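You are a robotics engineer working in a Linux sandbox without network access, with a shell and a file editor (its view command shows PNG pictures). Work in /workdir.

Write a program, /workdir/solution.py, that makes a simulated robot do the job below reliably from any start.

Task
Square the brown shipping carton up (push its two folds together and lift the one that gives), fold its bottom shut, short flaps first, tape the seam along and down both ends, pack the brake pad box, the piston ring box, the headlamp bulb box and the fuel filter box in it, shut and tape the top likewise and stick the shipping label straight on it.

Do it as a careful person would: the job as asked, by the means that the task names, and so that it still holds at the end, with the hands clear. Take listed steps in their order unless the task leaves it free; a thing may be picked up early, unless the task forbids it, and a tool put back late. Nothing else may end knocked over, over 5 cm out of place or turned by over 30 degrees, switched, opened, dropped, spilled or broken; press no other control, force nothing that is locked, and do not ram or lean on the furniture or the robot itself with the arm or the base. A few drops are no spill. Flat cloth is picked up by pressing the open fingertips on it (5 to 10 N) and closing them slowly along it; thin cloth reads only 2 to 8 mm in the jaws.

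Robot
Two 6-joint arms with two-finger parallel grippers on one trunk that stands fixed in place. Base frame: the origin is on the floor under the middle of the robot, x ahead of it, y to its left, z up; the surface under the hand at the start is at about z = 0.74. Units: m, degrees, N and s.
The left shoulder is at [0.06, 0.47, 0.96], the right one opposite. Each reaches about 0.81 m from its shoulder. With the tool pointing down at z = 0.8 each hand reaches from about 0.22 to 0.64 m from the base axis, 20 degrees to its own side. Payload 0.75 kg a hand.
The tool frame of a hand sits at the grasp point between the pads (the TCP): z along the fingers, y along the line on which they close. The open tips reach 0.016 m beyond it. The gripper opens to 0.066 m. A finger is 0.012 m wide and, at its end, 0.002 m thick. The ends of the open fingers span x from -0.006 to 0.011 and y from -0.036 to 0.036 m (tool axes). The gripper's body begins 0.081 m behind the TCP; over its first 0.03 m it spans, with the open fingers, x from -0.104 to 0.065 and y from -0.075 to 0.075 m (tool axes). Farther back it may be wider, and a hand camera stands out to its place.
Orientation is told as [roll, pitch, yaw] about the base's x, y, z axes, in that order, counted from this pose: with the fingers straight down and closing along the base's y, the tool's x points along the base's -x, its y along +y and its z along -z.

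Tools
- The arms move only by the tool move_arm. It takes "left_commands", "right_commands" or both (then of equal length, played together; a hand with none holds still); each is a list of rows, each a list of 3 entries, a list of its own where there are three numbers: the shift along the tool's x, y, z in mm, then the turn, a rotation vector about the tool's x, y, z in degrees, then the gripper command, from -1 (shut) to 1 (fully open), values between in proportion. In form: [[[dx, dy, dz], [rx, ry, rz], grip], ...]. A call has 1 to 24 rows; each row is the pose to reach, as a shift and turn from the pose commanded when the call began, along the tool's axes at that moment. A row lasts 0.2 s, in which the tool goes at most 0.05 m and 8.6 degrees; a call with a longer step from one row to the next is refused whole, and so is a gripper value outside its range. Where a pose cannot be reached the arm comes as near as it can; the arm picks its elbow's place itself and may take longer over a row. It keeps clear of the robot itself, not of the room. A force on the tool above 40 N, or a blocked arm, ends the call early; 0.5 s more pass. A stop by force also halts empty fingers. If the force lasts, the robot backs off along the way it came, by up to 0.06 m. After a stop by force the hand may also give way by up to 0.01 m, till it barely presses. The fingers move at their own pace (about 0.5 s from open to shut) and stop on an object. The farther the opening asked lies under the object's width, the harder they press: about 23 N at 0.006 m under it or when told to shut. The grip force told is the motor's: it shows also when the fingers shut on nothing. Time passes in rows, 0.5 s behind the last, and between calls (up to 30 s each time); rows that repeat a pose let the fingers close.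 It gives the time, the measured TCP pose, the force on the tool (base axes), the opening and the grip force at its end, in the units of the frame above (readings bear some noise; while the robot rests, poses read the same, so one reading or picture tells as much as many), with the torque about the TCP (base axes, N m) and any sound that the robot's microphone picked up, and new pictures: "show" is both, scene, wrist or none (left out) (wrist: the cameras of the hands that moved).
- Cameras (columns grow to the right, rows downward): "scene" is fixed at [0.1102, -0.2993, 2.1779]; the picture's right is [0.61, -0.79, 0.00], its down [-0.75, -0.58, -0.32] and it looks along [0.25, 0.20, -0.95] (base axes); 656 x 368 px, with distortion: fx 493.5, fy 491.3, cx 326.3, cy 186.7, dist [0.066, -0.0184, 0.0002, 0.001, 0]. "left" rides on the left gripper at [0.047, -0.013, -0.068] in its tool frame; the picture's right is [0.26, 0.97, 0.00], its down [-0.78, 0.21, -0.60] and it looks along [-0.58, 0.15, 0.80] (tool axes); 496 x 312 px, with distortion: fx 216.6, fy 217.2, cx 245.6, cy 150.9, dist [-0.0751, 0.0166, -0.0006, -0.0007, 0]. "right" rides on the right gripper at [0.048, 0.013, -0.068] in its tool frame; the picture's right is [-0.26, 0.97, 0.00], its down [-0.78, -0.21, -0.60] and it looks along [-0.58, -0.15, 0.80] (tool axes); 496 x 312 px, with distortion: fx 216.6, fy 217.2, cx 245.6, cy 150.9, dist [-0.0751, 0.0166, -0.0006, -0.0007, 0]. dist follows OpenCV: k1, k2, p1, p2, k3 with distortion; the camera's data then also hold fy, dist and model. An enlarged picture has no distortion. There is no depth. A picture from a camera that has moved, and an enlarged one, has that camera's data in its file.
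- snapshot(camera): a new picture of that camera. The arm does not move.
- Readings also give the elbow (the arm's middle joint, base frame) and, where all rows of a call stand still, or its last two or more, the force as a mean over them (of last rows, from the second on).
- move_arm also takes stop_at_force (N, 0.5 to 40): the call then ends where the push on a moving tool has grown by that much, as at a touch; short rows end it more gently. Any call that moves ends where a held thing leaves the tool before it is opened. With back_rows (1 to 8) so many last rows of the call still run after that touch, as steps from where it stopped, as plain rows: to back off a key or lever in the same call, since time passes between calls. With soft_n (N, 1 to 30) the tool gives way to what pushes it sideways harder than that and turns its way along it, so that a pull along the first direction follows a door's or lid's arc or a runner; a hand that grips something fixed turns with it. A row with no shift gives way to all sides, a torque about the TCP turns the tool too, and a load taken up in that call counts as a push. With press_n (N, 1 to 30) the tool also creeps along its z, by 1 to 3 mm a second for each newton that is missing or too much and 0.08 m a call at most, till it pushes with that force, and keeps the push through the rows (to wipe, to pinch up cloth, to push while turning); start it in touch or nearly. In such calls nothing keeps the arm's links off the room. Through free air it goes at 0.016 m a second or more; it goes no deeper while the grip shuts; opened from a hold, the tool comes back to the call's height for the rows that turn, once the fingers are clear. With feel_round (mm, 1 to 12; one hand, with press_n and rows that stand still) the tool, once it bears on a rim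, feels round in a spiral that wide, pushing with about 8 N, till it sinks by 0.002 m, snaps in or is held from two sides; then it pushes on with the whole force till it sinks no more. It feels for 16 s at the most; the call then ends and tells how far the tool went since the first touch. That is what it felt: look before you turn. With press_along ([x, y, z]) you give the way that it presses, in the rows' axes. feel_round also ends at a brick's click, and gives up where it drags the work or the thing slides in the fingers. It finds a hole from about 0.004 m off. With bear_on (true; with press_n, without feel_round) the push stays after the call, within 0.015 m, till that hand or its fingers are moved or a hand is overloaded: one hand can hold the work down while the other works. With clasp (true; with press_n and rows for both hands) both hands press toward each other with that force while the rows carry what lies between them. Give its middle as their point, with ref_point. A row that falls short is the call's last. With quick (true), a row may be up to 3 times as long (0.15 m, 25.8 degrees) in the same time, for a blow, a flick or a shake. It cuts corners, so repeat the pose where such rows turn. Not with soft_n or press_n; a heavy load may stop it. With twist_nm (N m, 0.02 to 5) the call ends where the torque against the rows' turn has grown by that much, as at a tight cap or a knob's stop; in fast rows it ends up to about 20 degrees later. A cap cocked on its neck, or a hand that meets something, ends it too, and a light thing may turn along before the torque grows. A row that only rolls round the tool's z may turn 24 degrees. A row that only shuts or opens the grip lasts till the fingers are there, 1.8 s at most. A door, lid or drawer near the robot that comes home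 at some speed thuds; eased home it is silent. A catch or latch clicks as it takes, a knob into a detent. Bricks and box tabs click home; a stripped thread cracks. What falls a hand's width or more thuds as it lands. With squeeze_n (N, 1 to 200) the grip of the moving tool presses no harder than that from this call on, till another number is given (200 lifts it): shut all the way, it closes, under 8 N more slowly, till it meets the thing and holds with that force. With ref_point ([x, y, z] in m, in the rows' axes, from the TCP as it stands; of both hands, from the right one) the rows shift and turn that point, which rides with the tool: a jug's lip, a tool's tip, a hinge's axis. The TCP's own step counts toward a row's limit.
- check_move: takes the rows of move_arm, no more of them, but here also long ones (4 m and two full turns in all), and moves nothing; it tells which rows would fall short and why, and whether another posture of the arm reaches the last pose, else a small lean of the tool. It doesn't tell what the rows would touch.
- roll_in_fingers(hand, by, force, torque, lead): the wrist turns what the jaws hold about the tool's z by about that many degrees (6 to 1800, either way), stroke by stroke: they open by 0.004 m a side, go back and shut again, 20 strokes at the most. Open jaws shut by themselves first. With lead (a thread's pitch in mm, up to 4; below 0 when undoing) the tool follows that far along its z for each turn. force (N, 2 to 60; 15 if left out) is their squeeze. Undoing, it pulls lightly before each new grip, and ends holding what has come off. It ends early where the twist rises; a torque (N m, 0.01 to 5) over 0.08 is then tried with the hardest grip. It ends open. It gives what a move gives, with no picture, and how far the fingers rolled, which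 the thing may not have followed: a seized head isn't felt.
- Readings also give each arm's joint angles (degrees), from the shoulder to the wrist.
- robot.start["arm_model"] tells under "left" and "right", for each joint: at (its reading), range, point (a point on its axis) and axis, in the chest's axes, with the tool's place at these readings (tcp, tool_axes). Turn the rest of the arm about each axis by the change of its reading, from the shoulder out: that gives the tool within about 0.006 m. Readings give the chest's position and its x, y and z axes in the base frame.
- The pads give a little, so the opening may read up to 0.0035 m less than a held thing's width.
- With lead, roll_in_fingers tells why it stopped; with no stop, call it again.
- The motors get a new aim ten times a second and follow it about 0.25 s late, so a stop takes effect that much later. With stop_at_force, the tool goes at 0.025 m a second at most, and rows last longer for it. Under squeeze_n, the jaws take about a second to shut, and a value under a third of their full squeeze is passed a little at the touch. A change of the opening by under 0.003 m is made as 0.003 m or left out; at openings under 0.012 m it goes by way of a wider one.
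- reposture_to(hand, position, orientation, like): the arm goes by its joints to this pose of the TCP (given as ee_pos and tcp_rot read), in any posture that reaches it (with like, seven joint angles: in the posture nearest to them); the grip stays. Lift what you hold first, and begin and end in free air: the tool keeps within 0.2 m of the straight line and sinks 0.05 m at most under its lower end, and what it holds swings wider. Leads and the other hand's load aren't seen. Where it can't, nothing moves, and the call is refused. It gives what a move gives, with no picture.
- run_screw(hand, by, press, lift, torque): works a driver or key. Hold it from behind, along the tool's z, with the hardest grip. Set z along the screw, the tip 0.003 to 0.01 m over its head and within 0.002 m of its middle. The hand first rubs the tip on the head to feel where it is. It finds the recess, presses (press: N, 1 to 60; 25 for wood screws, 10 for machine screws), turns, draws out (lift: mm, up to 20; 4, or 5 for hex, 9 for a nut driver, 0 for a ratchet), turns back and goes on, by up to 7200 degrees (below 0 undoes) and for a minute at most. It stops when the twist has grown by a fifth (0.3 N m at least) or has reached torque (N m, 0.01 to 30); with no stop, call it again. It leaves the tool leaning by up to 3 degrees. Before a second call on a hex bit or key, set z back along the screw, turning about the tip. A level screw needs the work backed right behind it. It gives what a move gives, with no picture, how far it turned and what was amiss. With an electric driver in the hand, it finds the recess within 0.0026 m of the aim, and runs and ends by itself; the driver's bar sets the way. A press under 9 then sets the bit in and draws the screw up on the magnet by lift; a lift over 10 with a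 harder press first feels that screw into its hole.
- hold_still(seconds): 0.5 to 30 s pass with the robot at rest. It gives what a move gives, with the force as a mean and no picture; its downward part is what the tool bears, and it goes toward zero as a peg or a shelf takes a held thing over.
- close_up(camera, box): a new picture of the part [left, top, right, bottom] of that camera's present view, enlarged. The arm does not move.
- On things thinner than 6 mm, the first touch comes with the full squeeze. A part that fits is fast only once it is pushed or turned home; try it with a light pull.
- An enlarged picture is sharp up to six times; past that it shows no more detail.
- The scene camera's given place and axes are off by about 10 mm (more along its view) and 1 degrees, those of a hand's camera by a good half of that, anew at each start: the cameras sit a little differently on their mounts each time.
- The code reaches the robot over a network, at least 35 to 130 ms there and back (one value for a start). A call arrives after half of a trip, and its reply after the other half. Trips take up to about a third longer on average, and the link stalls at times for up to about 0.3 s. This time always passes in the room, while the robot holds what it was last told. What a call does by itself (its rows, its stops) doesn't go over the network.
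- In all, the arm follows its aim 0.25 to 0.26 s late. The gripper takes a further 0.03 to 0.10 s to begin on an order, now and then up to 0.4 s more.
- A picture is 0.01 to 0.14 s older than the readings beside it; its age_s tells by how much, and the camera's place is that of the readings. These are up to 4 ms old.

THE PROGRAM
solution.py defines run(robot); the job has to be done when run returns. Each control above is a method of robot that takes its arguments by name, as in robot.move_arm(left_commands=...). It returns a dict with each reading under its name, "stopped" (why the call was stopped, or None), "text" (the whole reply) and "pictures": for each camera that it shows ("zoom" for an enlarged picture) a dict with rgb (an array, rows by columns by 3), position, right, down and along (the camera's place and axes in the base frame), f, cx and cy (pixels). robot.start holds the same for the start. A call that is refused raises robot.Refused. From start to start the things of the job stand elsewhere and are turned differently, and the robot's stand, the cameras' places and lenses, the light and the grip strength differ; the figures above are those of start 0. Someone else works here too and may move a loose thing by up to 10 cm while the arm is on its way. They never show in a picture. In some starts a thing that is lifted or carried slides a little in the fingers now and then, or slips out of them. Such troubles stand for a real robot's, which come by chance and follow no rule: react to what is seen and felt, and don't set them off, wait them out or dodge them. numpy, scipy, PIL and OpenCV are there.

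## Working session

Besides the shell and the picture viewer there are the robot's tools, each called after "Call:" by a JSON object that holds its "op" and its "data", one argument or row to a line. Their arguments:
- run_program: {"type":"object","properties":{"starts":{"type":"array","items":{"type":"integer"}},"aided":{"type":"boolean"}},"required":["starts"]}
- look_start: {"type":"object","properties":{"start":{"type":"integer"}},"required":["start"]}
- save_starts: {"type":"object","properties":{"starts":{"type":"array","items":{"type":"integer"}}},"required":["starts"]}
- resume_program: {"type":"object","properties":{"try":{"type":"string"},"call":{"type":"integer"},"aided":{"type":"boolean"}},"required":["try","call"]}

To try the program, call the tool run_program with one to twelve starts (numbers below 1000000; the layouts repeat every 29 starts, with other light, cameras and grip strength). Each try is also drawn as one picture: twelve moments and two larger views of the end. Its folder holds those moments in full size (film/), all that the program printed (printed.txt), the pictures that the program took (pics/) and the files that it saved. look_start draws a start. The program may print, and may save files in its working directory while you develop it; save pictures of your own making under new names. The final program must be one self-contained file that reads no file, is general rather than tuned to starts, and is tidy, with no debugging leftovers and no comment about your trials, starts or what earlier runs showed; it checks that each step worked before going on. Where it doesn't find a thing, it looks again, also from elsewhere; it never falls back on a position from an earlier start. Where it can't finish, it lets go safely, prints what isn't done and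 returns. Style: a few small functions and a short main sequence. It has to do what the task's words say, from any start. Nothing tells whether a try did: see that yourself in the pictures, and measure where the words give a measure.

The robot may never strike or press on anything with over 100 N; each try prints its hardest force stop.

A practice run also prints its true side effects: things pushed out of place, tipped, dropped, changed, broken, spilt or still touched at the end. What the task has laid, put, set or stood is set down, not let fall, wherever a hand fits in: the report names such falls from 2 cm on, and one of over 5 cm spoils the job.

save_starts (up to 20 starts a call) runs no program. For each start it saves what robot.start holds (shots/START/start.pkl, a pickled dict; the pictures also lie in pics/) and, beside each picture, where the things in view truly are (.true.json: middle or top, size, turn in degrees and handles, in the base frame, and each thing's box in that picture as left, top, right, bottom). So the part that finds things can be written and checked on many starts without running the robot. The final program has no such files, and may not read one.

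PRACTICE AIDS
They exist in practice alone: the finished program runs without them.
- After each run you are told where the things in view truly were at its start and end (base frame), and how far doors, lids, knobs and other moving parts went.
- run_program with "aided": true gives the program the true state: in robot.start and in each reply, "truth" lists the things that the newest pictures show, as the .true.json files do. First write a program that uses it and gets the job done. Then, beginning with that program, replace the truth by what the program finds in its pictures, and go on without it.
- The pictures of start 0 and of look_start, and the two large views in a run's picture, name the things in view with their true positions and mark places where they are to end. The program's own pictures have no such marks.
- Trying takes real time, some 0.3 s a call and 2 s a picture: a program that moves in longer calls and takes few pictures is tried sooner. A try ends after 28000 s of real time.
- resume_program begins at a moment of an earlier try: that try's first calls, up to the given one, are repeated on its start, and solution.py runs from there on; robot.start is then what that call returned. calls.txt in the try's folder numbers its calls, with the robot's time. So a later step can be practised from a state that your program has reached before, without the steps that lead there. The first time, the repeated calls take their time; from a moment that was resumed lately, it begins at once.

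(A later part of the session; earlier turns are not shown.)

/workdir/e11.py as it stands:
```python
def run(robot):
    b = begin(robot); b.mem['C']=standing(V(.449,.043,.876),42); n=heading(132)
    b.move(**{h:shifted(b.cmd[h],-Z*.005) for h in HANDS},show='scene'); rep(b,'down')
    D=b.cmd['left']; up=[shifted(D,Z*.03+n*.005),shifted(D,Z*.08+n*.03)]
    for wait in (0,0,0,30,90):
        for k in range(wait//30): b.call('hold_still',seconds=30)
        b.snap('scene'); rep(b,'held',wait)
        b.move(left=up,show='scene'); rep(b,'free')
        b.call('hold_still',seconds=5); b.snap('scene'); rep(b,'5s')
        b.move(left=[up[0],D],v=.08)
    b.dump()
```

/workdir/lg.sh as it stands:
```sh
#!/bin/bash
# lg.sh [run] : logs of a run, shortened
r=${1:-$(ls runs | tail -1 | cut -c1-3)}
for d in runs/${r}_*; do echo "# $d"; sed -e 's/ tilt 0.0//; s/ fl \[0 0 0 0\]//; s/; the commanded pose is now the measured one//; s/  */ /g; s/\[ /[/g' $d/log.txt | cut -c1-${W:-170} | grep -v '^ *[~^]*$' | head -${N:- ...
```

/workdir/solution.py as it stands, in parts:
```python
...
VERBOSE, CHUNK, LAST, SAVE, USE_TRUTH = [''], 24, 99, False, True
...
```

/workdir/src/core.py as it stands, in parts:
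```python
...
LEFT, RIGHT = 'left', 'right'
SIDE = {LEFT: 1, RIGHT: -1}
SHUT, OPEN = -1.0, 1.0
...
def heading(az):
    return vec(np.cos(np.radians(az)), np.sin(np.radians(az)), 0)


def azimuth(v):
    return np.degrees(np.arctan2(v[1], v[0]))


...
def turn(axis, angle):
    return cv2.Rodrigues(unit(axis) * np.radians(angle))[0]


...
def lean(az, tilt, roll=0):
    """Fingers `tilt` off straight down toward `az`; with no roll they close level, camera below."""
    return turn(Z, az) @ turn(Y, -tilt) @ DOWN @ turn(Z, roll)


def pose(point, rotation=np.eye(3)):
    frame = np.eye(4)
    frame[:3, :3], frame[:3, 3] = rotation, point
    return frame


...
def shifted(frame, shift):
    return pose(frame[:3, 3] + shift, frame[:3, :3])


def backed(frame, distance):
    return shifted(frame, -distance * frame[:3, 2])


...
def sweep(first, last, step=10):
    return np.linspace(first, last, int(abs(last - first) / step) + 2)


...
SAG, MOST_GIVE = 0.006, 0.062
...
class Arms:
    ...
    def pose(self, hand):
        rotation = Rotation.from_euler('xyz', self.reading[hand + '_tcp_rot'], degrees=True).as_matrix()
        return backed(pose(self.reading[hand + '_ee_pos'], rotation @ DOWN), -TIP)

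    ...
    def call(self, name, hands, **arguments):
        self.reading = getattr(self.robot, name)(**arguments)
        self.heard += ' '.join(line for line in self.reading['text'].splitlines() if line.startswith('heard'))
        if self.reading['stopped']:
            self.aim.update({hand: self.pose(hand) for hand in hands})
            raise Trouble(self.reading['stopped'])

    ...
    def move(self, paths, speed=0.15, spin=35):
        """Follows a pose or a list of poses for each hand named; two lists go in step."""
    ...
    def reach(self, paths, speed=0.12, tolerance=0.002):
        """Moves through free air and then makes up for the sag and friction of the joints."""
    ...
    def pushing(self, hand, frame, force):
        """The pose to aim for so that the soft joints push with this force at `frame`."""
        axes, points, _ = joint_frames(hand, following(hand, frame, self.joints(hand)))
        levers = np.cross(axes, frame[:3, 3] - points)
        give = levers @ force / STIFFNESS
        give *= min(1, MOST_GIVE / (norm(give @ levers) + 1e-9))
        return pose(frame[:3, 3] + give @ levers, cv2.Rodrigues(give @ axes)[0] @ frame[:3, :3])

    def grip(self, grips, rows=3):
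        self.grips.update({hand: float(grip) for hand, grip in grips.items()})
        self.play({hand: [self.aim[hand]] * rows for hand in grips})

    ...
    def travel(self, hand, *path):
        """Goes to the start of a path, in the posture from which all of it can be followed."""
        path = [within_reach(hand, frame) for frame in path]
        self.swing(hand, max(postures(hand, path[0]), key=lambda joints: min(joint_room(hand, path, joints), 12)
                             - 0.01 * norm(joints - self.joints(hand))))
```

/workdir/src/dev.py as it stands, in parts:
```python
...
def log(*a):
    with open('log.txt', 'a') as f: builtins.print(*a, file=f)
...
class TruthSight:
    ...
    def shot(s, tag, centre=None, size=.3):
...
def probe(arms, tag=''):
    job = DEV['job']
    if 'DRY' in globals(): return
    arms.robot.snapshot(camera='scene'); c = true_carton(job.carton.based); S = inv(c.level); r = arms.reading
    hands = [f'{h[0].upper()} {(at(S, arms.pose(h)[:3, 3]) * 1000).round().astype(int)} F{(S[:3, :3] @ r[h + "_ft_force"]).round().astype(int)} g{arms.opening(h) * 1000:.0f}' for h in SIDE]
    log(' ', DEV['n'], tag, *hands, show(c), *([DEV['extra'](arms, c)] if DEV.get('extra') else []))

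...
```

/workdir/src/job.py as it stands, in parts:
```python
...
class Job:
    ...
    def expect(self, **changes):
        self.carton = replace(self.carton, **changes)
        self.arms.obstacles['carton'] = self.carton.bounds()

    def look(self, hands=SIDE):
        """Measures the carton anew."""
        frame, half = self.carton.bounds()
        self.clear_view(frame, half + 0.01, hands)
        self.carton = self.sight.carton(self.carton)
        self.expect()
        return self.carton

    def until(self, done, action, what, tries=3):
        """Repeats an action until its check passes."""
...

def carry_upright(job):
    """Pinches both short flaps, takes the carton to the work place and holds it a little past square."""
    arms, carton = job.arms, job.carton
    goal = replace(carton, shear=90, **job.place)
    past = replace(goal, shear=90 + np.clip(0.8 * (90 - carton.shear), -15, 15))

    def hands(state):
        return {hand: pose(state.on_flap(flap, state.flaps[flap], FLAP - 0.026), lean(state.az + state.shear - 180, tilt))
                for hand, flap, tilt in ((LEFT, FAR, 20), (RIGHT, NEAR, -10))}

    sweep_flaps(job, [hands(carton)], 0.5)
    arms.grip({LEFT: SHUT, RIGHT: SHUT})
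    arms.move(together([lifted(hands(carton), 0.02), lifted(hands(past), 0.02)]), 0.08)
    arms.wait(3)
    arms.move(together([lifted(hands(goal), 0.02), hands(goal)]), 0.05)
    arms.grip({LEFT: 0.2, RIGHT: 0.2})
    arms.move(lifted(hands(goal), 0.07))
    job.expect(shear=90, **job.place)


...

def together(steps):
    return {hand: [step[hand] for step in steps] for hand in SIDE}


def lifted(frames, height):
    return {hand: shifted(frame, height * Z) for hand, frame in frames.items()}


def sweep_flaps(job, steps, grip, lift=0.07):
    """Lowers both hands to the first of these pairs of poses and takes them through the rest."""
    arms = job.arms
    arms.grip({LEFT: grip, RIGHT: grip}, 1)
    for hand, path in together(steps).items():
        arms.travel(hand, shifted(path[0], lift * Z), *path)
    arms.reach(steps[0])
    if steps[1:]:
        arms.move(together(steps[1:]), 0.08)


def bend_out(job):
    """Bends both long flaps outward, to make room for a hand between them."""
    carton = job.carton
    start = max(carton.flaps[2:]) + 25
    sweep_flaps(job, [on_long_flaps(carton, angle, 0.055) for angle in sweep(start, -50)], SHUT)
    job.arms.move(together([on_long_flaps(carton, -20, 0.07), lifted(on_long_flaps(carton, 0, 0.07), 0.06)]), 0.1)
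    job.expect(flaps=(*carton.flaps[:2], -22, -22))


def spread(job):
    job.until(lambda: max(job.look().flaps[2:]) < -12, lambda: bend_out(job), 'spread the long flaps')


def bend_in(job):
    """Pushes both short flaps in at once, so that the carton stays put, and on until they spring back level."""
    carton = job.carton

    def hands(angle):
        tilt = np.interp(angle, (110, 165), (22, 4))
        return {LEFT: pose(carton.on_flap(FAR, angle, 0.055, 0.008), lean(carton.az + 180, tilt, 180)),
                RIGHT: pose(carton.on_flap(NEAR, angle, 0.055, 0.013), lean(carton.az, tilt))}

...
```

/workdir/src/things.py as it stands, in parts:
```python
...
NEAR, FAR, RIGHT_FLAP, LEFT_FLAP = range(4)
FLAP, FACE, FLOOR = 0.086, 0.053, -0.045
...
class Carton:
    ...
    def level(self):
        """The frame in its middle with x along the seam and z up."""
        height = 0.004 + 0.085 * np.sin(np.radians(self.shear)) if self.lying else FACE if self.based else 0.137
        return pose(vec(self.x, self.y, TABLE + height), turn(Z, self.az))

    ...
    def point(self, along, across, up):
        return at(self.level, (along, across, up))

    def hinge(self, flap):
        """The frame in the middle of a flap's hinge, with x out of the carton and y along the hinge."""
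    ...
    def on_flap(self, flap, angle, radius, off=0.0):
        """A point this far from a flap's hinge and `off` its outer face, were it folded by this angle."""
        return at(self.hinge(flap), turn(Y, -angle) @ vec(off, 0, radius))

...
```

View /workdir/v/a.png

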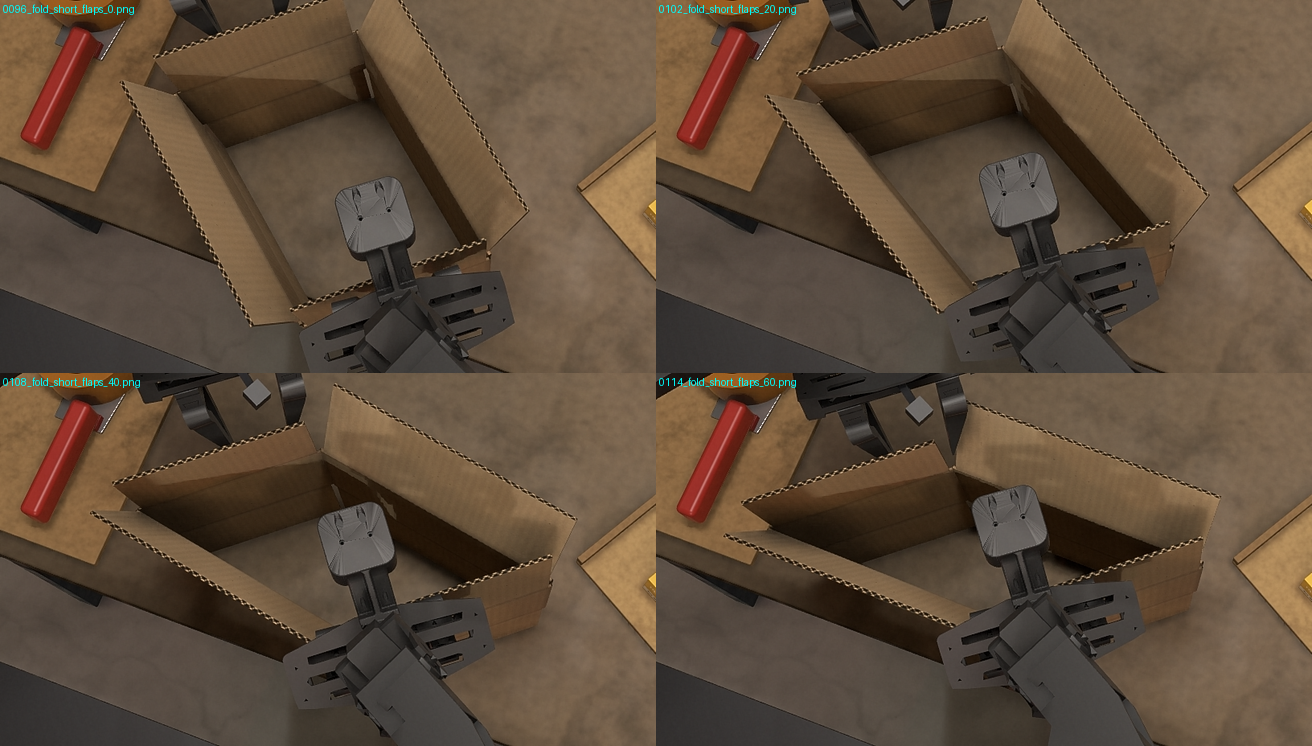

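```bash
cd /workdir && cat > x4.py <<'E'

def see(job, tag, size=.22):
    global SAVE; SAVE = True; job.sight.shot(tag, job.carton.level[:3, 3] + .08 * Z, size); SAVE = False
def fold_short_flaps(job):
    carton = job.look(); arms = job.arms
    square = replace(carton, shear=90)
    def hands(angle):
        c = carton if angle < 5 else replace(carton, shear=np.interp(angle, (5, 60), (carton.shear, 90)))
        out = {}
        for hand, flap in ((LEFT, FAR), (RIGHT, NEAR)):
            h = c.hinge(flap); az = azimuth(-h[:3, 0])
            out[hand] = pose(c.on_flap(flap, angle, 0.066, 0.002), lean(az, 22, -90 * SIDE[hand])) @ pose((0, 0.016 * SGN[hand], 0))
        return out
    SGN = {LEFT: 1, RIGHT: 1}
    for hand, flap in ((LEFT, FAR), (RIGHT, NEAR)):
        f = hands(0)[hand]; SGN[hand] = -np.sign(f[:3, 1] @ carton.hinge(flap)[:3, 0])
    log(SGN)
    sweep_flaps(job, [hands(a) for a in sweep(-12, 0)], 0.0); probe(arms, 'at 0'); see(job, '0')
    for a in (15, 30, 45, 60, 80, 100):
        arms.move(hands(a), 0.08); probe(arms, f'at {a}')
        if a in (30, 100): see(job, a)
    for top, wait in ((100, 0), (100, 5), (100, 20)):
        if wait:
            arms.move(together([hands(a) for a in sweep(30, top)]), 0.08); probe(arms, f'at {top}')
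            arms.call('hold_still', SIDE, seconds=wait); probe(arms, f'held {wait}')
        arms.move(together([hands(a) for a in sweep(top, 30)]), 0.08); probe(arms, 'back')
    arms.call('hold_still', SIDE, seconds=20); probe(arms, 'free 20')
STEPS = STEPS[:-1] + (fold_short_flaps,)
E
./b.py -r 77 5 -x x4.py
```

```text
resume 077_start17 call 82
```

Call:
{"op": "resume_program", "data": {
  "try": "077_start17",
  "call": 82,
  "aided": true
}}

```text
start 17: the program ran to its end; ended at 217 s after 47 calls; force stops 0; side effects: none; picture: runs/079_start17/film.png
truly, at the start (base frame, m): brake pad box middle [0.406, -0.43, 0.764], turned 56.0 degrees; brown shipping carton inside top [0.426, 0.155, 0.828], turned -94.0 degrees; piston ring box middle [0.492, -0.48, 0.76], turned 63.0 degrees; headlamp bulb box middle [0.481, -0.3, 0.769], turned 61.0 degrees; fuel filter box middle [0.568, -0.35, 0.768], turned 58.0 degrees; shipping label middle [0.539, 0.524, 0.824], turned -90.0 degrees; brown shipping carton back bottom flap middle [0.364, -0.011, 0.752], turned to 0.0 degrees (shut 90.0, open 0.0); brown shipping carton front bottom flap middle [0.377, 0.159, 0.742], turned to 0.0 degrees (shut 90.0, open 0.0); brown shipping carton left bottom flap middle [0.383, 0.193, 0.749], turned to 0.0 degrees (shut 90.0, open 0.0); brown shipping carton back wall middle [0.458, -0.018, 0.752], turned to 178.0 degrees (shut 90.0, open 0.0); brown shipping carton left wall middle [0.473, 0.187, 0.749], turned to 2.0 degrees (shut 90.0, open 0.0); brown shipping carton back top flap middle [0.551, -0.024, 0.752], turned to 0.0 degrees (shut 90.0, open 0.0); spares board middle [0.492, -0.381, 0.75], turned -30.0 degrees; brown shipping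 carton left top flap middle [0.562, 0.18, 0.749], turned to 0.0 degrees (shut 90.0, open 0.0); brown shipping carton front top flap middle [0.564, 0.145, 0.742], turned to 0.0 degrees (shut 90.0, open 0.0)
truly, at the end (base frame, m): brown shipping carton middle [0.304, 0.084, 0.876], turned -130.0 degrees; brake pad box middle [0.406, -0.43, 0.764], turned 56.0 degrees; brown shipping carton inside top [0.371, 0.028, 0.921], turned -130.0 degrees; piston ring box middle [0.492, -0.48, 0.76], turned 63.0 degrees; headlamp bulb box middle [0.481, -0.3, 0.769], turned 61.0 degrees; fuel filter box middle [0.568, -0.35, 0.768], turned 58.0 degrees; shipping label middle [0.539, 0.524, 0.824], turned -90.0 degrees; brown shipping carton right bottom flap middle [0.315, -0.041, 0.947], turned to 56.4 degrees (shut 90.0, open 0.0); brown shipping carton left bottom flap middle [0.423, 0.093, 0.947], turned to 56.4 degrees (shut 90.0, open 0.0); brown shipping carton back bottom flap middle [0.447, -0.044, 0.966], turned to -24.9 degrees (shut 90.0, open 0.0); brown shipping carton right wall middle [0.291, -0.068, 0.876], turned to 87.6 degrees (shut 90.0, open 0.0); brown shipping carton front bottom flap middle [0.294, 0.092, 0.968], turned to -18.3 degrees (shut 90.0, open 0.0); brown shipping carton left wall middle [0.447, 0.119, 0.876], turned to 87.6 degrees (shut 90.0, open 0.0); brown shipping carton back wall middle [0.433, -0.032, 0.876], turned to 92.4 degrees (shut 90.0, open 0.0); brown shipping carton right top flap middle [0.291, -0.068, 0.787], turned to -0.0 degrees (shut 90.0, open 0.0); brown shipping carton left top flap middle [0.447, 0.119, 0.787], turned to -0.0 degrees (shut 90.0, open 0.0)
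truly, parts that move: brown shipping carton back bottom flap turns from 90 (shut) to 0 (open) degrees: 0 at the start, -25 to 0 on the way, -24.9 at the end; brown shipping carton front bottom flap turns from 90 (shut) to 0 (open) degrees: 0 at the start, -18.4 to 0 on the way, -18.3 at the end; brown shipping carton left bottom flap turns from 90 (shut) to 0 (open) degrees: 0 at the start, -0.9 to 94.8 on the way, 56.4 at the end; brown shipping carton back wall turns from 90 (shut) to 0 (open) degrees: 178 at the start, 92.2 to 178 on the way, 92.4 at the end; brown shipping carton left wall turns from 90 (shut) to 0 (open) degrees: 2 at the start, 2 to 87.8 on the way, 87.6 at the end; brown shipping carton back top flap turns from 90 (shut) to 0 (open) degrees: 0 at the start, 0 to 0.9 on the way, 0.8 at the end; brown shipping carton left top flap turns from 90 (shut) to 0 (open) degrees: 0 at the start, 0 to 0 on the way, -0 at the end; brown shipping carton front top flap turns from 90 (shut) to 0 (open) degrees: 0 at the start, 0 to 1.4 on the way, 1.4 at the end
```

```bash
cd /workdir && ./lg.sh
```

```text
# runs/079_start17
== 5 fold_short_flaps call 83 t=131.2
85 look (0.374,0.028,0.876) az 51 sh 80 up tilt 0.1 fl [1 -1 -25 -18]
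{'left': np.float64(-1.0), 'right': np.float64(1.0)}
 95 at 0 L [109 1 114] F[2 -17 4] g33 R [-111 -2 118] F[-6 -1 -1] g33 (0.374,0.028,0.876) az 51 sh 80 up tilt 0.1 fl [1 -1 -25 -18]
 99 at 15 L [100 2 113] F[3 -16 3] g33 R [-97 -3 117] F[-9 -2 -1] g34 (0.375,0.029,0.876) az 51 sh 80 up fl [10 5 -25 -18]
 101 at 30 L [92 2 110] F[4 -12 6] g34 R [-82 -5 113] F[-9 -2 2] g34 (0.375,0.029,0.876) az 51 sh 80 up fl [23 13 -25 -18]
 105 at 45 L [81 -1 102] F[5 -11 7] g34 R [-66 -6 103] F[-10 -2 1] g33 (0.375,0.029,0.876) az 51 sh 80 up fl [40 26 -25 -18]
 107 at 60 L [66 -1 92] F[4 -7 6] g33 R [-54 -5 90] F[-9 -3 2] g33 (0.375,0.028,0.876) az 49 sh 82 up fl [56 44 -25 -18]
 109 at 80 L [52 1 69] F[2 -11 5] g33 R [-44 -5 69] F[-7 -2 3] g33 (0.376,0.027,0.876) az 48 sh 83 up fl [76 73 -25 -18]
 111 at 100 L [48 -4 57] F[4 -8 8] g33 R [-41 0 58] F[1 1 10] g33 (0.376,0.031,0.876) az 48 sh 88 up fl [88 87 -25 -18]
 115 back L [80 4 117] F[-1 12 -4] g33 R [-69 -8 103] F[8 1 -1] g33 (0.371,0.026,0.876) az 50 sh 87 up fl [46 45 -25 -18]
 117 at 100 L [44 -3 51] F[0 -7 5] g33 R [-36 -2 51] F[1 0 5] g33 (0.371,0.028,0.876) az 50 sh 88 up fl [93 92 -25 -18]
 119 held 5 L [44 -3 51] F[0 -6 3] g33 R [-37 -2 50] F[0 0 4] g33 (0.371,0.028,0.876) az 50 sh 88 up fl [94 93 -25 -18]
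 121 back L [78 3 116] F[-1 11 -4] g33 R [-69 -10 104] F[8 2 0] g33 (0.370,0.027,0.876) az 50 sh 87 up fl [55 54 -25 -18]
 123 at 100 L [46 -2 48] F[1 -7 4] g33 R [-37 -3 52] F[1 0 5] g33 (0.371,0.027,0.876) az 50 sh 88 up fl [93 95 -25 -18]
 125 held 20 L [46 -2 49] F[0 -2 3] g33 R [-37 -3 48] F[0 0 3] g33 (0.371,0.027,0.876) az 50 sh 88 up fl [95 95 -25 -18]
 127 back L [79 4 117] F[0 11 -3] g33 R [-68 -10 103] F[9 1 0] g33 (0.369,0.026,0.876) az 50 sh 88 up tilt 0.1 fl [56 56 -25 -18]
 129 free 20 L [79 3 117] F[0 4 -1] g33 R [-70 -10 104] F[3 0 0] g33 (0.369,0.026,0.876) az 50 sh 88 up tilt 0.1 fl [56 56 -25 -18]
== end call 129 t 217.0
```

```bash
cd /workdir
cat e12.py; echo ------; cat e17.py; echo -----; grep -n "def gun_pose" -A14 lib.py; grep -n "def gun_truth" -A12 lib.py
```

```text
def run(robot):
    b = begin(robot); b.mem['C']=standing(V(.449,.052,.876),43); b.snap('scene'); b.mem['ysign']=-1
    C=carton_truth(b); c=C[:3,3]; az=azim(C[:3,0]); a=heading(az); n=np.cross(Z,a)
    P=lambda al,r=.06: tip(c+n*.087+Z*.051+r*(-n*np.sin(np.radians(al))+Z*np.cos(np.radians(al))),lean(az-90,30))
    b.move(left=[P(x) for x in (40,55,70,85,100)],v=.08)
    R=lean(az+52,54)
    b.move(right=shifted(b.cmd['right'],Z*.018),v=.05,show='scene'); rep(b,'light')
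    b.hand(right=1)
    goal=c+a*.04+Z*.068
    b.move(right=tip(goal,R),v=.05)
    for k in range(2):
        d=goal-tips(b,'right'); b.move(right=shifted(b.cmd['right'],d*V(1,1,.5)),v=.05,show='scene'); rep(b,'slid',goal)
    b.move(right=shifted(b.cmd['right'],-Z*.016),v=.03,show='scene'); rep(b,'held')
    b.move(left=shifted(b.cmd['left'],Z*.08+n*.05),show='both'); rep(b,'left off')
    b.see(c,.22,'h')
    G=pose(V(.634,.323,.778)); T=pose(V(.447,.358,.776),lean(0,10,180))
    b.hand(left=1,rest=1)
    U=shifted(T,V(0,0,.13)); b.jump('left',U,like=ik('left',U)[0])
    b.go(left=T, v=.08); b.hand(left=-1, rest=5)
    b.move(left=[shifted(b.cmd['left'],V(0,0,.1)),pose(V(.447,.358,1.0),lean(0,0,180))], v=.1, show='scene')
    b.mem['H']=H=pose(V(-.187,.035,0),lean(0,37,180)) if 'DRY' in globals() else inv(gun_truth(b))@b.T('left'); log(H)
    g=gun_pose(V(.33,.25,.88),az,-5)@H
    b.move(left=[turned(shifted(b.cmd['left'],V(-.04,0,.05)),b.cmd['left'][:3,3],Z,60),g],show='scene'); grep(b,'hang',b.q('left'))
    P=gun_pose(c-a*.165+Z*.01,az,-5)
    b.move(left=[shifted(P,n*.15-a*.02+Z*.02)@H,P@H],show='scene'); grep(b,'near')
    for k in range(2):
        if 'DRY' in globals(): break
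        b.move(left=shifted(b.cmd['left'],P[:3,3]-gun_truth(b)[:3,3]),show='scene'); grep(b,'near')
    b.see(P[:3,3]+Z*.05,.2,'a')
    b.dump()
------
def run(robot):
    b = begin(robot); az=43; a=heading(az); n=np.cross(Z,a); c=V(.412,.087,.876); H=b.mem['H']
    def to(s,z,t,y=0,k=0,v=.05): b.move(left=gun_pose(c+a*s+Z*z+n*y,az,t)@pose(V(0,0,0),rot(Y,k))@H,v=v,w=15,show='scene'); grep(b)
    R=lean(az+52,50); P=c-a*.05-n*.058+Z*.053
    b.move(right=[shifted(b.cmd['right'],Z*.03),tip(P+Z*.04,R)],grip=dict(right=-1))
    b.go(right=tip(P+Z*.012,R),v=.05); b.move(right=shifted(b.cmd['right'],-Z*.028),v=.04,show='scene'); rep(b,'hold')
    for p in ((0,.058,10),(.1,.058,10),(.145,.06,12,-.008,3),(.15,.08,35,-.016,8),(.145,.07,56,-.016,8),(.115,.07,62,-.016,8),(.10,.078,64,-.016,8),(.092,.082,65,-.016,8),(.092,.068,65,-.016,8),(.092,.054,65,-.016,8),(.092,.085,65,-.016,8),(.092,.095,65,-.016,8),(.092,.105,65,-.016,8),(.092,.115,65,-.016,8),(.092,.125,65,-.016,8),(.12,.13,30,-.016,8),(.17,.1,20)): to(*p)
    b.move(left=shifted(b.cmd['left'],Z*.06+n*.03))
    g=gun_pose(V(.33,.25,.88),az,-5)@H; U=pose(V(.447,.358,1.0),lean(0,0,180))
    b.move(left=[gun_pose(c+a*.1+n*.15+Z*.06,az,10)@H,g,turned(shifted(U,V(-.04,0,.05)),U[:3,3],Z,60),U],right=tip(c-a*.05-n*.15+Z*.1,R))
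    T=pose(V(.447,.358,.776),lean(0,10,180))
    b.move(left=[shifted(T,Z*.1),shifted(T,Z*.004)],v=.06)
    b.hand(left=.3); b.move(left=shifted(T,Z*.17))
    T=tip(c+a*.2+n*.09+Z*.05,lean(az-125,45)); b.jump('left',T,like=ik('left',T)[0]); b.snap('left','a')
    b.dump()
-----
205:def gun_pose(p, az, tilt):
206-    """Gun frame (origin roller; x handle->roller, y trailing) travelling toward az, leaning forward by tilt."""
207-    f = heading(az); c, s = np.cos(np.radians(tilt)), np.sin(np.radians(tilt))
208-    x, y = -(Z * c + f * s), -(f * c - Z * s)
209-    return pose(p, np.column_stack([x, y, np.cross(x, y)]))
210-def gun_truth(b):
211-    """Gun frame from the truth, taking its y near the left tool's y."""
212-    t = b.truth['red tape gun']; T = b.T('left'); h = np.array(t['handles'][0]); d = unit(np.array(t['centre']) - h)
213-    y = T[:3, 1] * b.mem.get('ysign', 1); z = unit(np.cross(d, y)); R = np.column_stack([d, np.cross(z, d), z]) @ rot(Z, -10.25)
214-    return pose(h + R @ V(.234, -.035, 0), R)
215-
216-PIV = {f'{w} {e} flap': V(*p, sg * hz) for w, p, hz in (('front', (0, -.087), .051), ('back', (0, .087), .051), ('left', (.122, 0), .047), ('right', (-.122, 0), .047)) for e, sg in (('top', 1), ('bottom', -1))}
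217-PIV.update({'left wall': V(.122, 0, 0), 'right wall': V(-.122, 0, 0), 'back wall': V(0, .087, 0), 'brown shipping carton': V(0, -.087, 0)})
218-def carton_truth(b):
219-    """Carton frame: x to the left wall, y to the back wall, z to the top."""
210:def gun_truth(b):
211-    """Gun frame from the truth, taking its y near the left tool's y."""
212-    t = b.truth['red tape gun']; T = b.T('left'); h = np.array(t['handles'][0]); d = unit(np.array(t['centre']) - h)
213-    y = T[:3, 1] * b.mem.get('ysign', 1); z = unit(np.cross(d, y)); R = np.column_stack([d, np.cross(z, d), z]) @ rot(Z, -10.25)
214-    return pose(h + R @ V(.234, -.035, 0), R)
215-
216-PIV = {f'{w} {e} flap': V(*p, sg * hz) for w, p, hz in (('front', (0, -.087), .051), ('back', (0, .087), .051), ('left', (.122, 0), .047), ('right', (-.122, 0), .047)) for e, sg in (('top', 1), ('bottom', -1))}
217-PIV.update({'left wall': V(.122, 0, 0), 'right wall': V(-.122, 0, 0), 'back wall': V(0, .087, 0), 'brown shipping carton': V(0, -.087, 0)})
218-def carton_truth(b):
219-    """Carton frame: x to the left wall, y to the back wall, z to the top."""
220-    if 'DRY' in globals() and 'C' in b.mem: return b.mem['C']
221-    if not b.fresh: b.fresh = b.truth
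222-    ks = [k for k in PIV if k in b.fresh]
```

```bash
cd /workdir && cat e11.py | head -50; echo -----; cat e13.py | head -60; echo ------; cat e14.py | head -60
```

```text
def run(robot):
    b = begin(robot); b.mem['C']=standing(V(.449,.043,.876),42); n=heading(132)
    b.move(**{h:shifted(b.cmd[h],-Z*.005) for h in HANDS},show='scene'); rep(b,'down')
    D=b.cmd['left']; up=[shifted(D,Z*.03+n*.005),shifted(D,Z*.08+n*.03)]
    for wait in (0,0,0,30,90):
        for k in range(wait//30): b.call('hold_still',seconds=30)
        b.snap('scene'); rep(b,'held',wait)
        b.move(left=up,show='scene'); rep(b,'free')
        b.call('hold_still',seconds=5); b.snap('scene'); rep(b,'5s')
        b.move(left=[up[0],D],v=.08)
    b.dump()
-----
def run(robot):
    b = begin(robot); az=43; a=heading(az); n=np.cross(Z,a); c=V(.412,.087,.876); H=b.mem['H']
    by=lambda *x,**k: gun_by(b,az,*x,**k)
    b.move(right=[tip(c-a*.15-n*.1+Z*.1,lean(az,35)),tip(c-a*.15+Z*.03,lean(az,35))],grip=dict(right=.5))
    b.go(right=tip(c-a*.133+Z*.025,lean(az,35)),v=.05)
    by(0,-.032,-12); by(.04,-.004); by(.04); by(.04,0,5); by(.015,0,5)
    by(.012,.01,8); by(0,-.015,10); by(0,-.008,0)
    for k in range(5): swing(b,az,-4)
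    for k in range(4): by(0,-.012)
    swing(b,az,10); by(0,0,-10); by(0,0,-10); by(0,0,-10); by(.03,.02,0)
    b.move(left=shifted(b.cmd['left'],Z*.06+n*.03))
    g=gun_pose(V(.33,.25,.88),az,-5)@H; U=pose(V(.447,.358,1.0),lean(0,0,180))
    b.move(left=[gun_pose(c+a*.1+n*.15+Z*.06,az,10)@H,g,turned(shifted(U,V(-.04,0,.05)),U[:3,3],Z,60),U],right=tip(c-a*.15-n*.1+Z*.1,lean(az,35)))
    T=pose(V(.447,.358,.776),lean(0,10,180))
    b.move(left=[shifted(T,Z*.1),shifted(T,Z*.004)],v=.06,show='scene'); log(b.truth['red tape gun'])
    b.hand(left=.3); b.move(left=shifted(T,Z*.12),show='scene'); log(b.truth['red tape gun'])
    b.move(left=tip(c+a*.2+n*.05+Z*.04,lean(az+200,0))); b.snap('left','a'); b.see(c,.2,'b')
    b.dump()
------
def run(robot):
    b = begin(robot); L=V(.555,.522,.824)
    b.move(left=[shifted(b.cmd['left'],Z*.1),tip(V(.42,.40,.95),lean(0,0))],grip=dict(left=1))
    b.see(L,.12,'a')
    b.move(left=tip(V(.45,.50,.86),lean(0,25))); b.snap('left','b')
    b.move(left=tip(V(.53,.43,.85),lean(70,20))); b.snap('left','c'); b.see(L-X*.02,.07,'d','left')
    log(b.truth['label feeder'], b.truth['shipping label'], b.truth['tape board'])
    b.dump()
```

```bash
cd /workdir && python3 - <<'E'
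j=open('src/job.py').read()
j=j[:j.index('def carry_upright(job):')]
j+='''def together(steps):
    return {hand: [step[hand] for step in steps] for hand in SIDE}


def lifted(frames, height):
    return {hand: shifted(frame, height * Z) for hand, frame in frames.items()}


def come_down(arms, steps, grip, lift=0.07):
    """Lowers both hands to the first of these pairs of poses, in postures that suit them all."""
    arms.grip({LEFT: grip, RIGHT: grip}, 1)
    for hand, path in together(steps).items():
        arms.travel(hand, shifted(path[0], lift * Z), *path)
    arms.reach(lifted(steps[0], lift / 2 + 0.01))
    arms.reach(steps[0], tolerance=0.004)


def pinching_long_flaps(carton, angle):
    return {hand: carton.hinge(flap) @ pose(0 * Z, turn(Y, -angle)) @ pose((FLAP - 0.026) * Z, lean(-90 * SIDE[hand], tilt))
            for hand, flap, tilt in ((LEFT, LEFT_FLAP, 0), (RIGHT, RIGHT_FLAP, 22))}


def carry_and_spread(job):
    """Pinches both long flaps, takes the carton to the work place, trues it and bends the flaps out of the way."""
    arms, carton = job.arms, job.carton
    goal = replace(carton, shear=90, **job.place)
    past = replace(goal, shear=90 + np.clip(0.8 * (90 - carton.shear), -15, 15))
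    angle = min(np.mean(carton.flaps[2:]), -6)
    found = {hand: pinching_long_flaps(carton, min(carton.flaps[flap], -6))[hand]
             for hand, flap in ((LEFT, LEFT_FLAP), (RIGHT, RIGHT_FLAP))}
    steps = [found, lifted(found, 0.02), lifted(pinching_long_flaps(past, angle), 0.02)]
    steps += [pinching_long_flaps(past, bent) for bent in sweep(angle, -48)]
    come_down(arms, steps, 0.4)
    arms.grip({LEFT: SHUT, RIGHT: SHUT})
    arms.move(together(steps[1:]), 0.08)
    arms.wait(4)
    arms.move(together([pinching_long_flaps(goal, bent) for bent in sweep(-48, -28)]), 0.08)
    arms.grip({LEFT: 0.2, RIGHT: 0.2})
    arms.move({hand: backed(arms.goal(hand), 0.07) for hand in SIDE})
    job.expect(shear=90, flaps=(*carton.flaps[:2], -28, -28), **job.place)


def in_place(job):
    carton, place = job.look(), job.place
    return (np.hypot(carton.x - place['x'], carton.y - place['y']) < 0.02 and abs(carton.az - place['az']) < 6
            and abs(carton.shear - 90) < 8 and max(carton.flaps[2:]) < -18)


def spread(job):
    job.until(lambda: in_place(job), lambda: carry_and_spread(job), 'put the carton in place with its long flaps spread')


def bend_in(job):
    """Pushes both short flaps in at once with the pads, far enough for them to spring back to level."""
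    arms, carton = job.arms, job.carton

    def hands(angle):
        state = replace(carton, shear=np.interp(angle, (5, 60), (carton.shear, 90)))
        radius, tilt = np.interp(angle, (70, 110), (0.066, 0.061)), np.interp(angle, (110, 150), (22, 6))
        return {hand: pose(state.on_flap(flap, angle, radius, 0.002) + 0.008 * heading(state.az + 90),
                           lean(azimuth(-state.hinge(flap)[:3, 0]), tilt, -90 * SIDE[hand])) @ pose(-0.013 * SIDE[hand] * Y)
                for hand, flap in ((LEFT, FAR), (RIGHT, NEAR))}

    start = min(carton.flaps[:2])
    steps = [hands(angle) for angle in sweep(start - 5, 160)]
    come_down(arms, steps, -0.2 if start > 30 else 0.3)
    arms.grip({LEFT: -0.25, RIGHT: -0.25}, 2)
    arms.move(together(steps[1:]), 0.08)
    arms.wait(4)
    arms.move(together([*map(hands, sweep(160, 85, 20)), lifted(hands(85), 0.12)]), 0.1)
    job.expect(flaps=(90, 90, *carton.flaps[2:]))


def fold_short_flaps(job):
    job.until(lambda: min(job.look().flaps[:2]) > 85, lambda: bend_in(job), 'fold the short flaps')


def press_top(job, along, across, force):
    """Bears on the shut carton with the right fingertips, from its right side."""
    arms, carton = job.arms, job.carton
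    frame = pose(carton.point(along, across, FACE + 0.003), lean(carton.az + 58, 42))
    arms.reach({RIGHT: shifted(frame, 0.016 * Z)}, 0.06, 0.004)
    arms.lag[RIGHT][2] = SAG
    arms.move({RIGHT: arms.pushing(RIGHT, frame, -force * Z)}, 0.04)


def bend_shut(job):
    """Folds both long flaps down; the right hand then spans the seam and holds them."""
    arms, carton = job.arms, job.carton

    def hands(angle, off=0.004):
        return {hand: pose(carton.on_flap(flap, angle, 0.058, off) + along * heading(carton.az), lean(carton.az + az, 42))
                for hand, flap, along, az in ((LEFT, LEFT_FLAP, 0, -90), (RIGHT, RIGHT_FLAP, 0.012, 58))}

    start = min(carton.flaps[2:])
    steps = [hands(start, 0.04)] + [hands(angle) for angle in sweep(start, 90)]
    come_down(arms, steps, SHUT, 0.08)
    arms.move(together(steps[1:] + [{hand: arms.pushing(hand, frame, -8 * Z) for hand, frame in steps[-1].items()}]), 0.08)
    arms.wait(2)
    arms.move({RIGHT: shifted(steps[-1][RIGHT], 0.016 * Z + 0.03 * heading(carton.az))}, 0.05)
    arms.grip({RIGHT: OPEN})
    press_top(job, 0.072, 0, 14)
    arms.move({LEFT: [shifted(steps[-1][LEFT], 0.02 * Z), backed(steps[-1][LEFT], 0.12)]})
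    job.expect(flaps=(90, 90, 90, 90))


def fold_long_flaps(job):
    job.until(lambda: min(job.look([LEFT]).flaps[2:]) > 82, lambda: bend_shut(job), 'fold the long flaps')


STEPS = (survey, square_up, stand_up, spread, fold_short_flaps, fold_long_flaps)
'''
open('src/job.py','w').write(j)
E
cat dry2.py; ./b.py -r 77 3
```

```text
"""Kinematic dry run of solution.py on layouts: dry2.py [layouts]. Reports reach, joint limits, leans forced by reach, near collisions."""
import sys, os, pickle, numpy as np
sys.path.insert(0, '/workdir'); from lay import layout
src = open('/workdir/solution.py').read(); os.makedirs('/tmp/dry', exist_ok=True); os.chdir('/tmp/dry')
def one(n):
    g = {'__name__': 'builtins', 'DRY': True}; exec(src, g); g.pop('STATE', None); globals().update({k: v for k, v in g.items() if not k.startswith('__') and k not in ('print', 'run')})
    s0 = pickle.load(open(f'/workdir/shots/{n}/start.pkl', 'rb')); T = layout(n); W = {}
    lab = T['shipping label']; L = pose(vec(*lab['centre']), turn(Z, lab['yaw'] + 90)); H = pose(vec(*at(L, (-.155, -.164, 0))[:2], .778), L[:3, :3])
    a, b = np.array(T['left wall']['pivot']), np.array(T['back wall']['pivot']); m = a + (b - a) / .24 * .035
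    things = {'stand': (pose(vec(-.1, 0, .74)), vec(.26, .6, .093)), 'table': (pose(vec(.6, 0, .7)), vec(.4, 1, .03)), 'feeder': (shifted(L, vec(.012, 0, -.04)), vec(.045, .045, .036)), 'leaflet': (pose(vec(H[0, 3] + .45, m[1], .8)), vec(.06, .22, .2)),
              'gun': (H @ pose(vec(.13, .026, 0)), vec(.054, .054, .029)), 'handle': (H @ pose(vec(.1, -.005, 0)), vec(.15, .03, .02))}
    for k in GOODS:
        if k in T: things[k[:6]] = (pose(T[k]['centre'], turn(Z, T[k]['yaw'])), GOODS[k] / 2)
    def warn(kind, v):
        os.environ.get("V") and __import__("builtins").print(DEV["n"], kind, round(v), Fake.me.q); k = (DEV["step"], kind); W[k] = max(W.get(k, -1e9), v)
    class Fake:
        class Refused(Exception): pass
        def __init__(s):
            s.q = {h: np.delete(s0[h + '_joint angles'], 2) for h in SIDE}; s.T = {h: joint_frames(h, s.q[h])[2] for h in SIDE}; s.t = 0; s.start = s.reply(); Fake.me = s
        def reply(s):
            r = dict(stopped=None, text='', time_s=round(s.t), pictures=dict(s0['pictures']))
            for h in SIDE:
                r[h + '_ee_pos'] = backed(s.T[h], TIP)[:3, 3] - SAG * Z; r[h + '_tcp_rot'] = Rotation.from_matrix(s.T[h][:3, :3] @ DOWN).as_euler('xyz', degrees=True)
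                r[h + '_ft_force'] = r[h + '_torque'] = [0, 0, 0]; r[h + '_finger_gap'] = .004; r[h + '_joint angles'] = np.insert(s.q[h], 2, 0)
            return r
        def check(s, h, q):
            over = np.maximum(q - HIGHEST, LOWEST - q)
            if over.max() > -2: warn(f'{h[0]} limit q{over.argmax()}', over.max())
            c, r = arm_balls(h, q); keep = np.ones(len(r), bool); keep[[14, 17]] = False; c = c - SAG * Z
            for k, box in things.items():
                if k in DEV.get('ignore', ()): continue
                d = (box_distance(c, *box) - r)[keep].min()
                if d < .005: warn(f'{h[0]} hits {k}', -d * 1000)
            o = LEFT if h == RIGHT else RIGHT; c2, r2 = arm_balls(o, s.q[o]); d = (norm(c[:, None] - c2, axis=-1) - r2 - r[:, None])[keep][:, keep].min()
            if d < .005: warn('arms touch', -d * 1000)
        def move_arm(s, **k):
            P = {h: [backed(backed(s.T[h], TIP) @ pose(np.array(r[0]) / 1000, Rotation.from_rotvec(r[1], degrees=True).as_matrix()), -TIP) for r in k[h + '_commands']] for h in SIDE if h + '_commands' in k}
            n = len(next(iter(P.values())))
            for i in range(n):
                for h in P:
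                    d = apart(backed(s.T[h], TIP), backed(P[h][i], TIP))
                    if d[0] > .05 or d[1] > 8.6: warn('row too long', d[1])
                    q = following(h, P[h][i], s.q[h]); j = np.abs(q - s.q[h]).max()
                    if j > 30: warn(f'{h[0]} jump', j)
                    s.q[h], s.T[h] = q, P[h][i]
                for h in P: s.check(h, s.q[h])
            s.t += .2 * n + .5
            return s.reply()
        def reposture_to(s, hand, position, orientation, like):
            q = np.delete(like, 2)
            for u in np.linspace(s.q[hand], q, 8): s.check(hand, u)
            s.t += 1 + np.abs(q - s.q[hand]).max() / 50; s.q[hand] = q; s.T[hand] = joint_frames(hand, q)[2]
            return s.reply()
        def __getattr__(s, n): return lambda **k: s.reply()
    class Believe(TruthSight):
        def shot(s, *a, **k): pass
        def carton(s, guess): return guess
        def flat_carton(s): return Carton(m[0], m[1], azimuth(a - b), 2, True)
        def gun(s): return H @ pose(-GUN_HANDLE)
        def label(s): return L
    if os.path.exists('/workdir/dryhooks.py'): exec(open('/workdir/dryhooks.py').read(), dict(globals(), **locals()))
    wr = g['within_reach']
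    def within(h, f):
        o = wr(h, f); d = apart(o, f)[1]
        if d > 3 and sys._getframe(2).f_code.co_name != 'travel' and sys._getframe(1).f_code.co_name != 'travel': warn(f'{h[0]} leans', d)
        return o
    out = []
    g.update(Sight=Believe, within_reach=within, log=lambda *a: out.append(' '.join(map(str, a))), print=lambda *a: out.append('PRINT ' + ' '.join(map(str, a))))
    g['pickle'] = type('P', (), dict(dump=staticmethod(lambda *a: None)))
    g['run'](Fake()); job = DEV['job']
    print(n, {k: round(float(v), 3) for k, v in job.place.items()}, out[-1][3:], *[l for l in out if not l.startswith('==')][:3])
    steps = {}
    for (st, kind), v in W.items(): steps.setdefault(st, []).append(f'{kind} {v:.0f}')
    if steps: print('    ', ' | '.join(f'{st}: ' + ', '.join(v) for st, v in steps.items()))
import sys as _s; _s.modules.setdefault('builtins', __builtins__)
for n in map(int, sys.argv[1:] or range(29)): one(n)
resume 077_start17 call 52
```

```bash
cd /workdir && ./b.py -r 77 3 -v spread,fold_short_flaps,fold_long_flaps -c 8 && python3 dry2.py 0 3 7 17 23 2>&1 | cut -c1-420
```

```text
resume 077_start17 call 52
Traceback (most recent call last):
  File "/workdir/dry2.py", line 76, in <module>
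    for n in map(int, sys.argv[1:] or range(29)): one(n)
                                                  ~~~^^^
  File "/workdir/dry2.py", line 71, in one
    print(n, {k: round(float(v), 3) for k, v in job.place.items()}, out[-1][3:], *[l for l in out if not l.startswith('==')][:3])
                                                ^^^^^^^^^^^^^^^
AttributeError: 'NoneType' object has no attribute 'items'
```

Call:
{"op": "resume_program", "data": {
  "try": "077_start17",
  "call": 52,
  "aided": true
}}

```text
start 17: the program ran to its end; ended at 219 s after 130 calls; force stops 0; side effects: spares carton back bottom is still touched; spares carton front bottom is still touched; picture: runs/080_start17/film.png
truly, at the start (base frame, m): brake pad box middle [0.406, -0.43, 0.764], turned 56.0 degrees; brown shipping carton inside top [0.426, 0.155, 0.828], turned -94.0 degrees; piston ring box middle [0.492, -0.48, 0.76], turned 63.0 degrees; headlamp bulb box middle [0.481, -0.3, 0.769], turned 61.0 degrees; fuel filter box middle [0.568, -0.35, 0.768], turned 58.0 degrees; shipping label middle [0.539, 0.524, 0.824], turned -90.0 degrees; brown shipping carton back bottom flap middle [0.364, -0.011, 0.752], turned to 0.0 degrees (shut 90.0, open 0.0); brown shipping carton front bottom flap middle [0.377, 0.159, 0.742], turned to 0.0 degrees (shut 90.0, open 0.0); brown shipping carton left bottom flap middle [0.383, 0.193, 0.749], turned to 0.0 degrees (shut 90.0, open 0.0); brown shipping carton back wall middle [0.458, -0.018, 0.752], turned to 178.0 degrees (shut 90.0, open 0.0); brown shipping carton left wall middle [0.473, 0.187, 0.749], turned to 2.0 degrees (shut 90.0, open 0.0); brown shipping carton back top flap middle [0.551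, -0.024, 0.752], turned to 0.0 degrees (shut 90.0, open 0.0); spares board middle [0.492, -0.381, 0.75], turned -30.0 degrees; brown shipping carton left top flap middle [0.562, 0.18, 0.749], turned to 0.0 degrees (shut 90.0, open 0.0); brown shipping carton front top flap middle [0.564, 0.145, 0.742], turned to 0.0 degrees (shut 90.0, open 0.0)
truly, at the end (base frame, m): brown shipping carton middle [0.34, 0.099, 0.876], turned -142.0 degrees; brake pad box middle [0.406, -0.43, 0.764], turned 56.0 degrees; brown shipping carton inside top [0.393, 0.031, 0.921], turned -142.0 degrees; piston ring box middle [0.492, -0.48, 0.76], turned 63.0 degrees; headlamp bulb box middle [0.481, -0.3, 0.769], turned 61.0 degrees; fuel filter box middle [0.568, -0.35, 0.768], turned 58.0 degrees; shipping label middle [0.539, 0.524, 0.824], turned -90.0 degrees; brown shipping carton left bottom flap middle [0.452, 0.079, 0.923], turned to 90.2 degrees (shut 90.0, open 0.0); brown shipping carton front bottom flap middle [0.366, 0.065, 0.927], turned to 90.3 degrees (shut 90.0, open 0.0); brown shipping carton back bottom flap middle [0.416, -0.007, 0.927], turned to 90.3 degrees (shut 90.0, open 0.0); brown shipping carton left wall middle [0.487, 0.104, 0.876], turned to 87.9 degrees (shut 90.0, open 0.0); brown shipping carton back wall middle [0.442, -0.041, 0.876], turned to 92.1 degrees (shut 90.0, open 0.0); brown shipping carton right bottom flap middle [0.33, -0.021, 0.923], turned to 90.2 degrees (shut 90.0, open 0.0); brown shipping carton left top flap middle [0.487, 0.104, 0.786], turned to -0.0 degrees (shut 90.0, open 0.0); brown shipping carton right wall middle [0.295, -0.047, 0.876], turned to 87.9 degrees (shut 90.0, open 0.0); brown shipping carton front top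 flap middle [0.34, 0.099, 0.783], turned to 0.6 degrees (shut 90.0, open 0.0)
truly, parts that move: brown shipping carton back bottom flap turns from 90 (shut) to 0 (open) degrees: 0 at the start, -48.3 to 90.3 on the way, 90.3 at the end; brown shipping carton front bottom flap turns from 90 (shut) to 0 (open) degrees: 0 at the start, -40.4 to 90.3 on the way, 90.3 at the end; brown shipping carton left bottom flap turns from 90 (shut) to 0 (open) degrees: 0 at the start, 0 to 148.1 on the way, 90.2 at the end; brown shipping carton back wall turns from 90 (shut) to 0 (open) degrees: 178 at the start, 79.9 to 178 on the way, 92.1 at the end; brown shipping carton left wall turns from 90 (shut) to 0 (open) degrees: 2 at the start, 2 to 100.1 on the way, 87.9 at the end; brown shipping carton back top flap turns from 90 (shut) to 0 (open) degrees: 0 at the start, 0 to 3.1 on the way, 3.1 at the end; brown shipping carton left top flap turns from 90 (shut) to 0 (open) degrees: 0 at the start, 0 to 0 on the way, -0 at the end; brown shipping carton front top flap turns from 90 (shut) to 0 (open) degrees: 0 at the start, -2 to 1.7 on the way, 0.6 at the end
```

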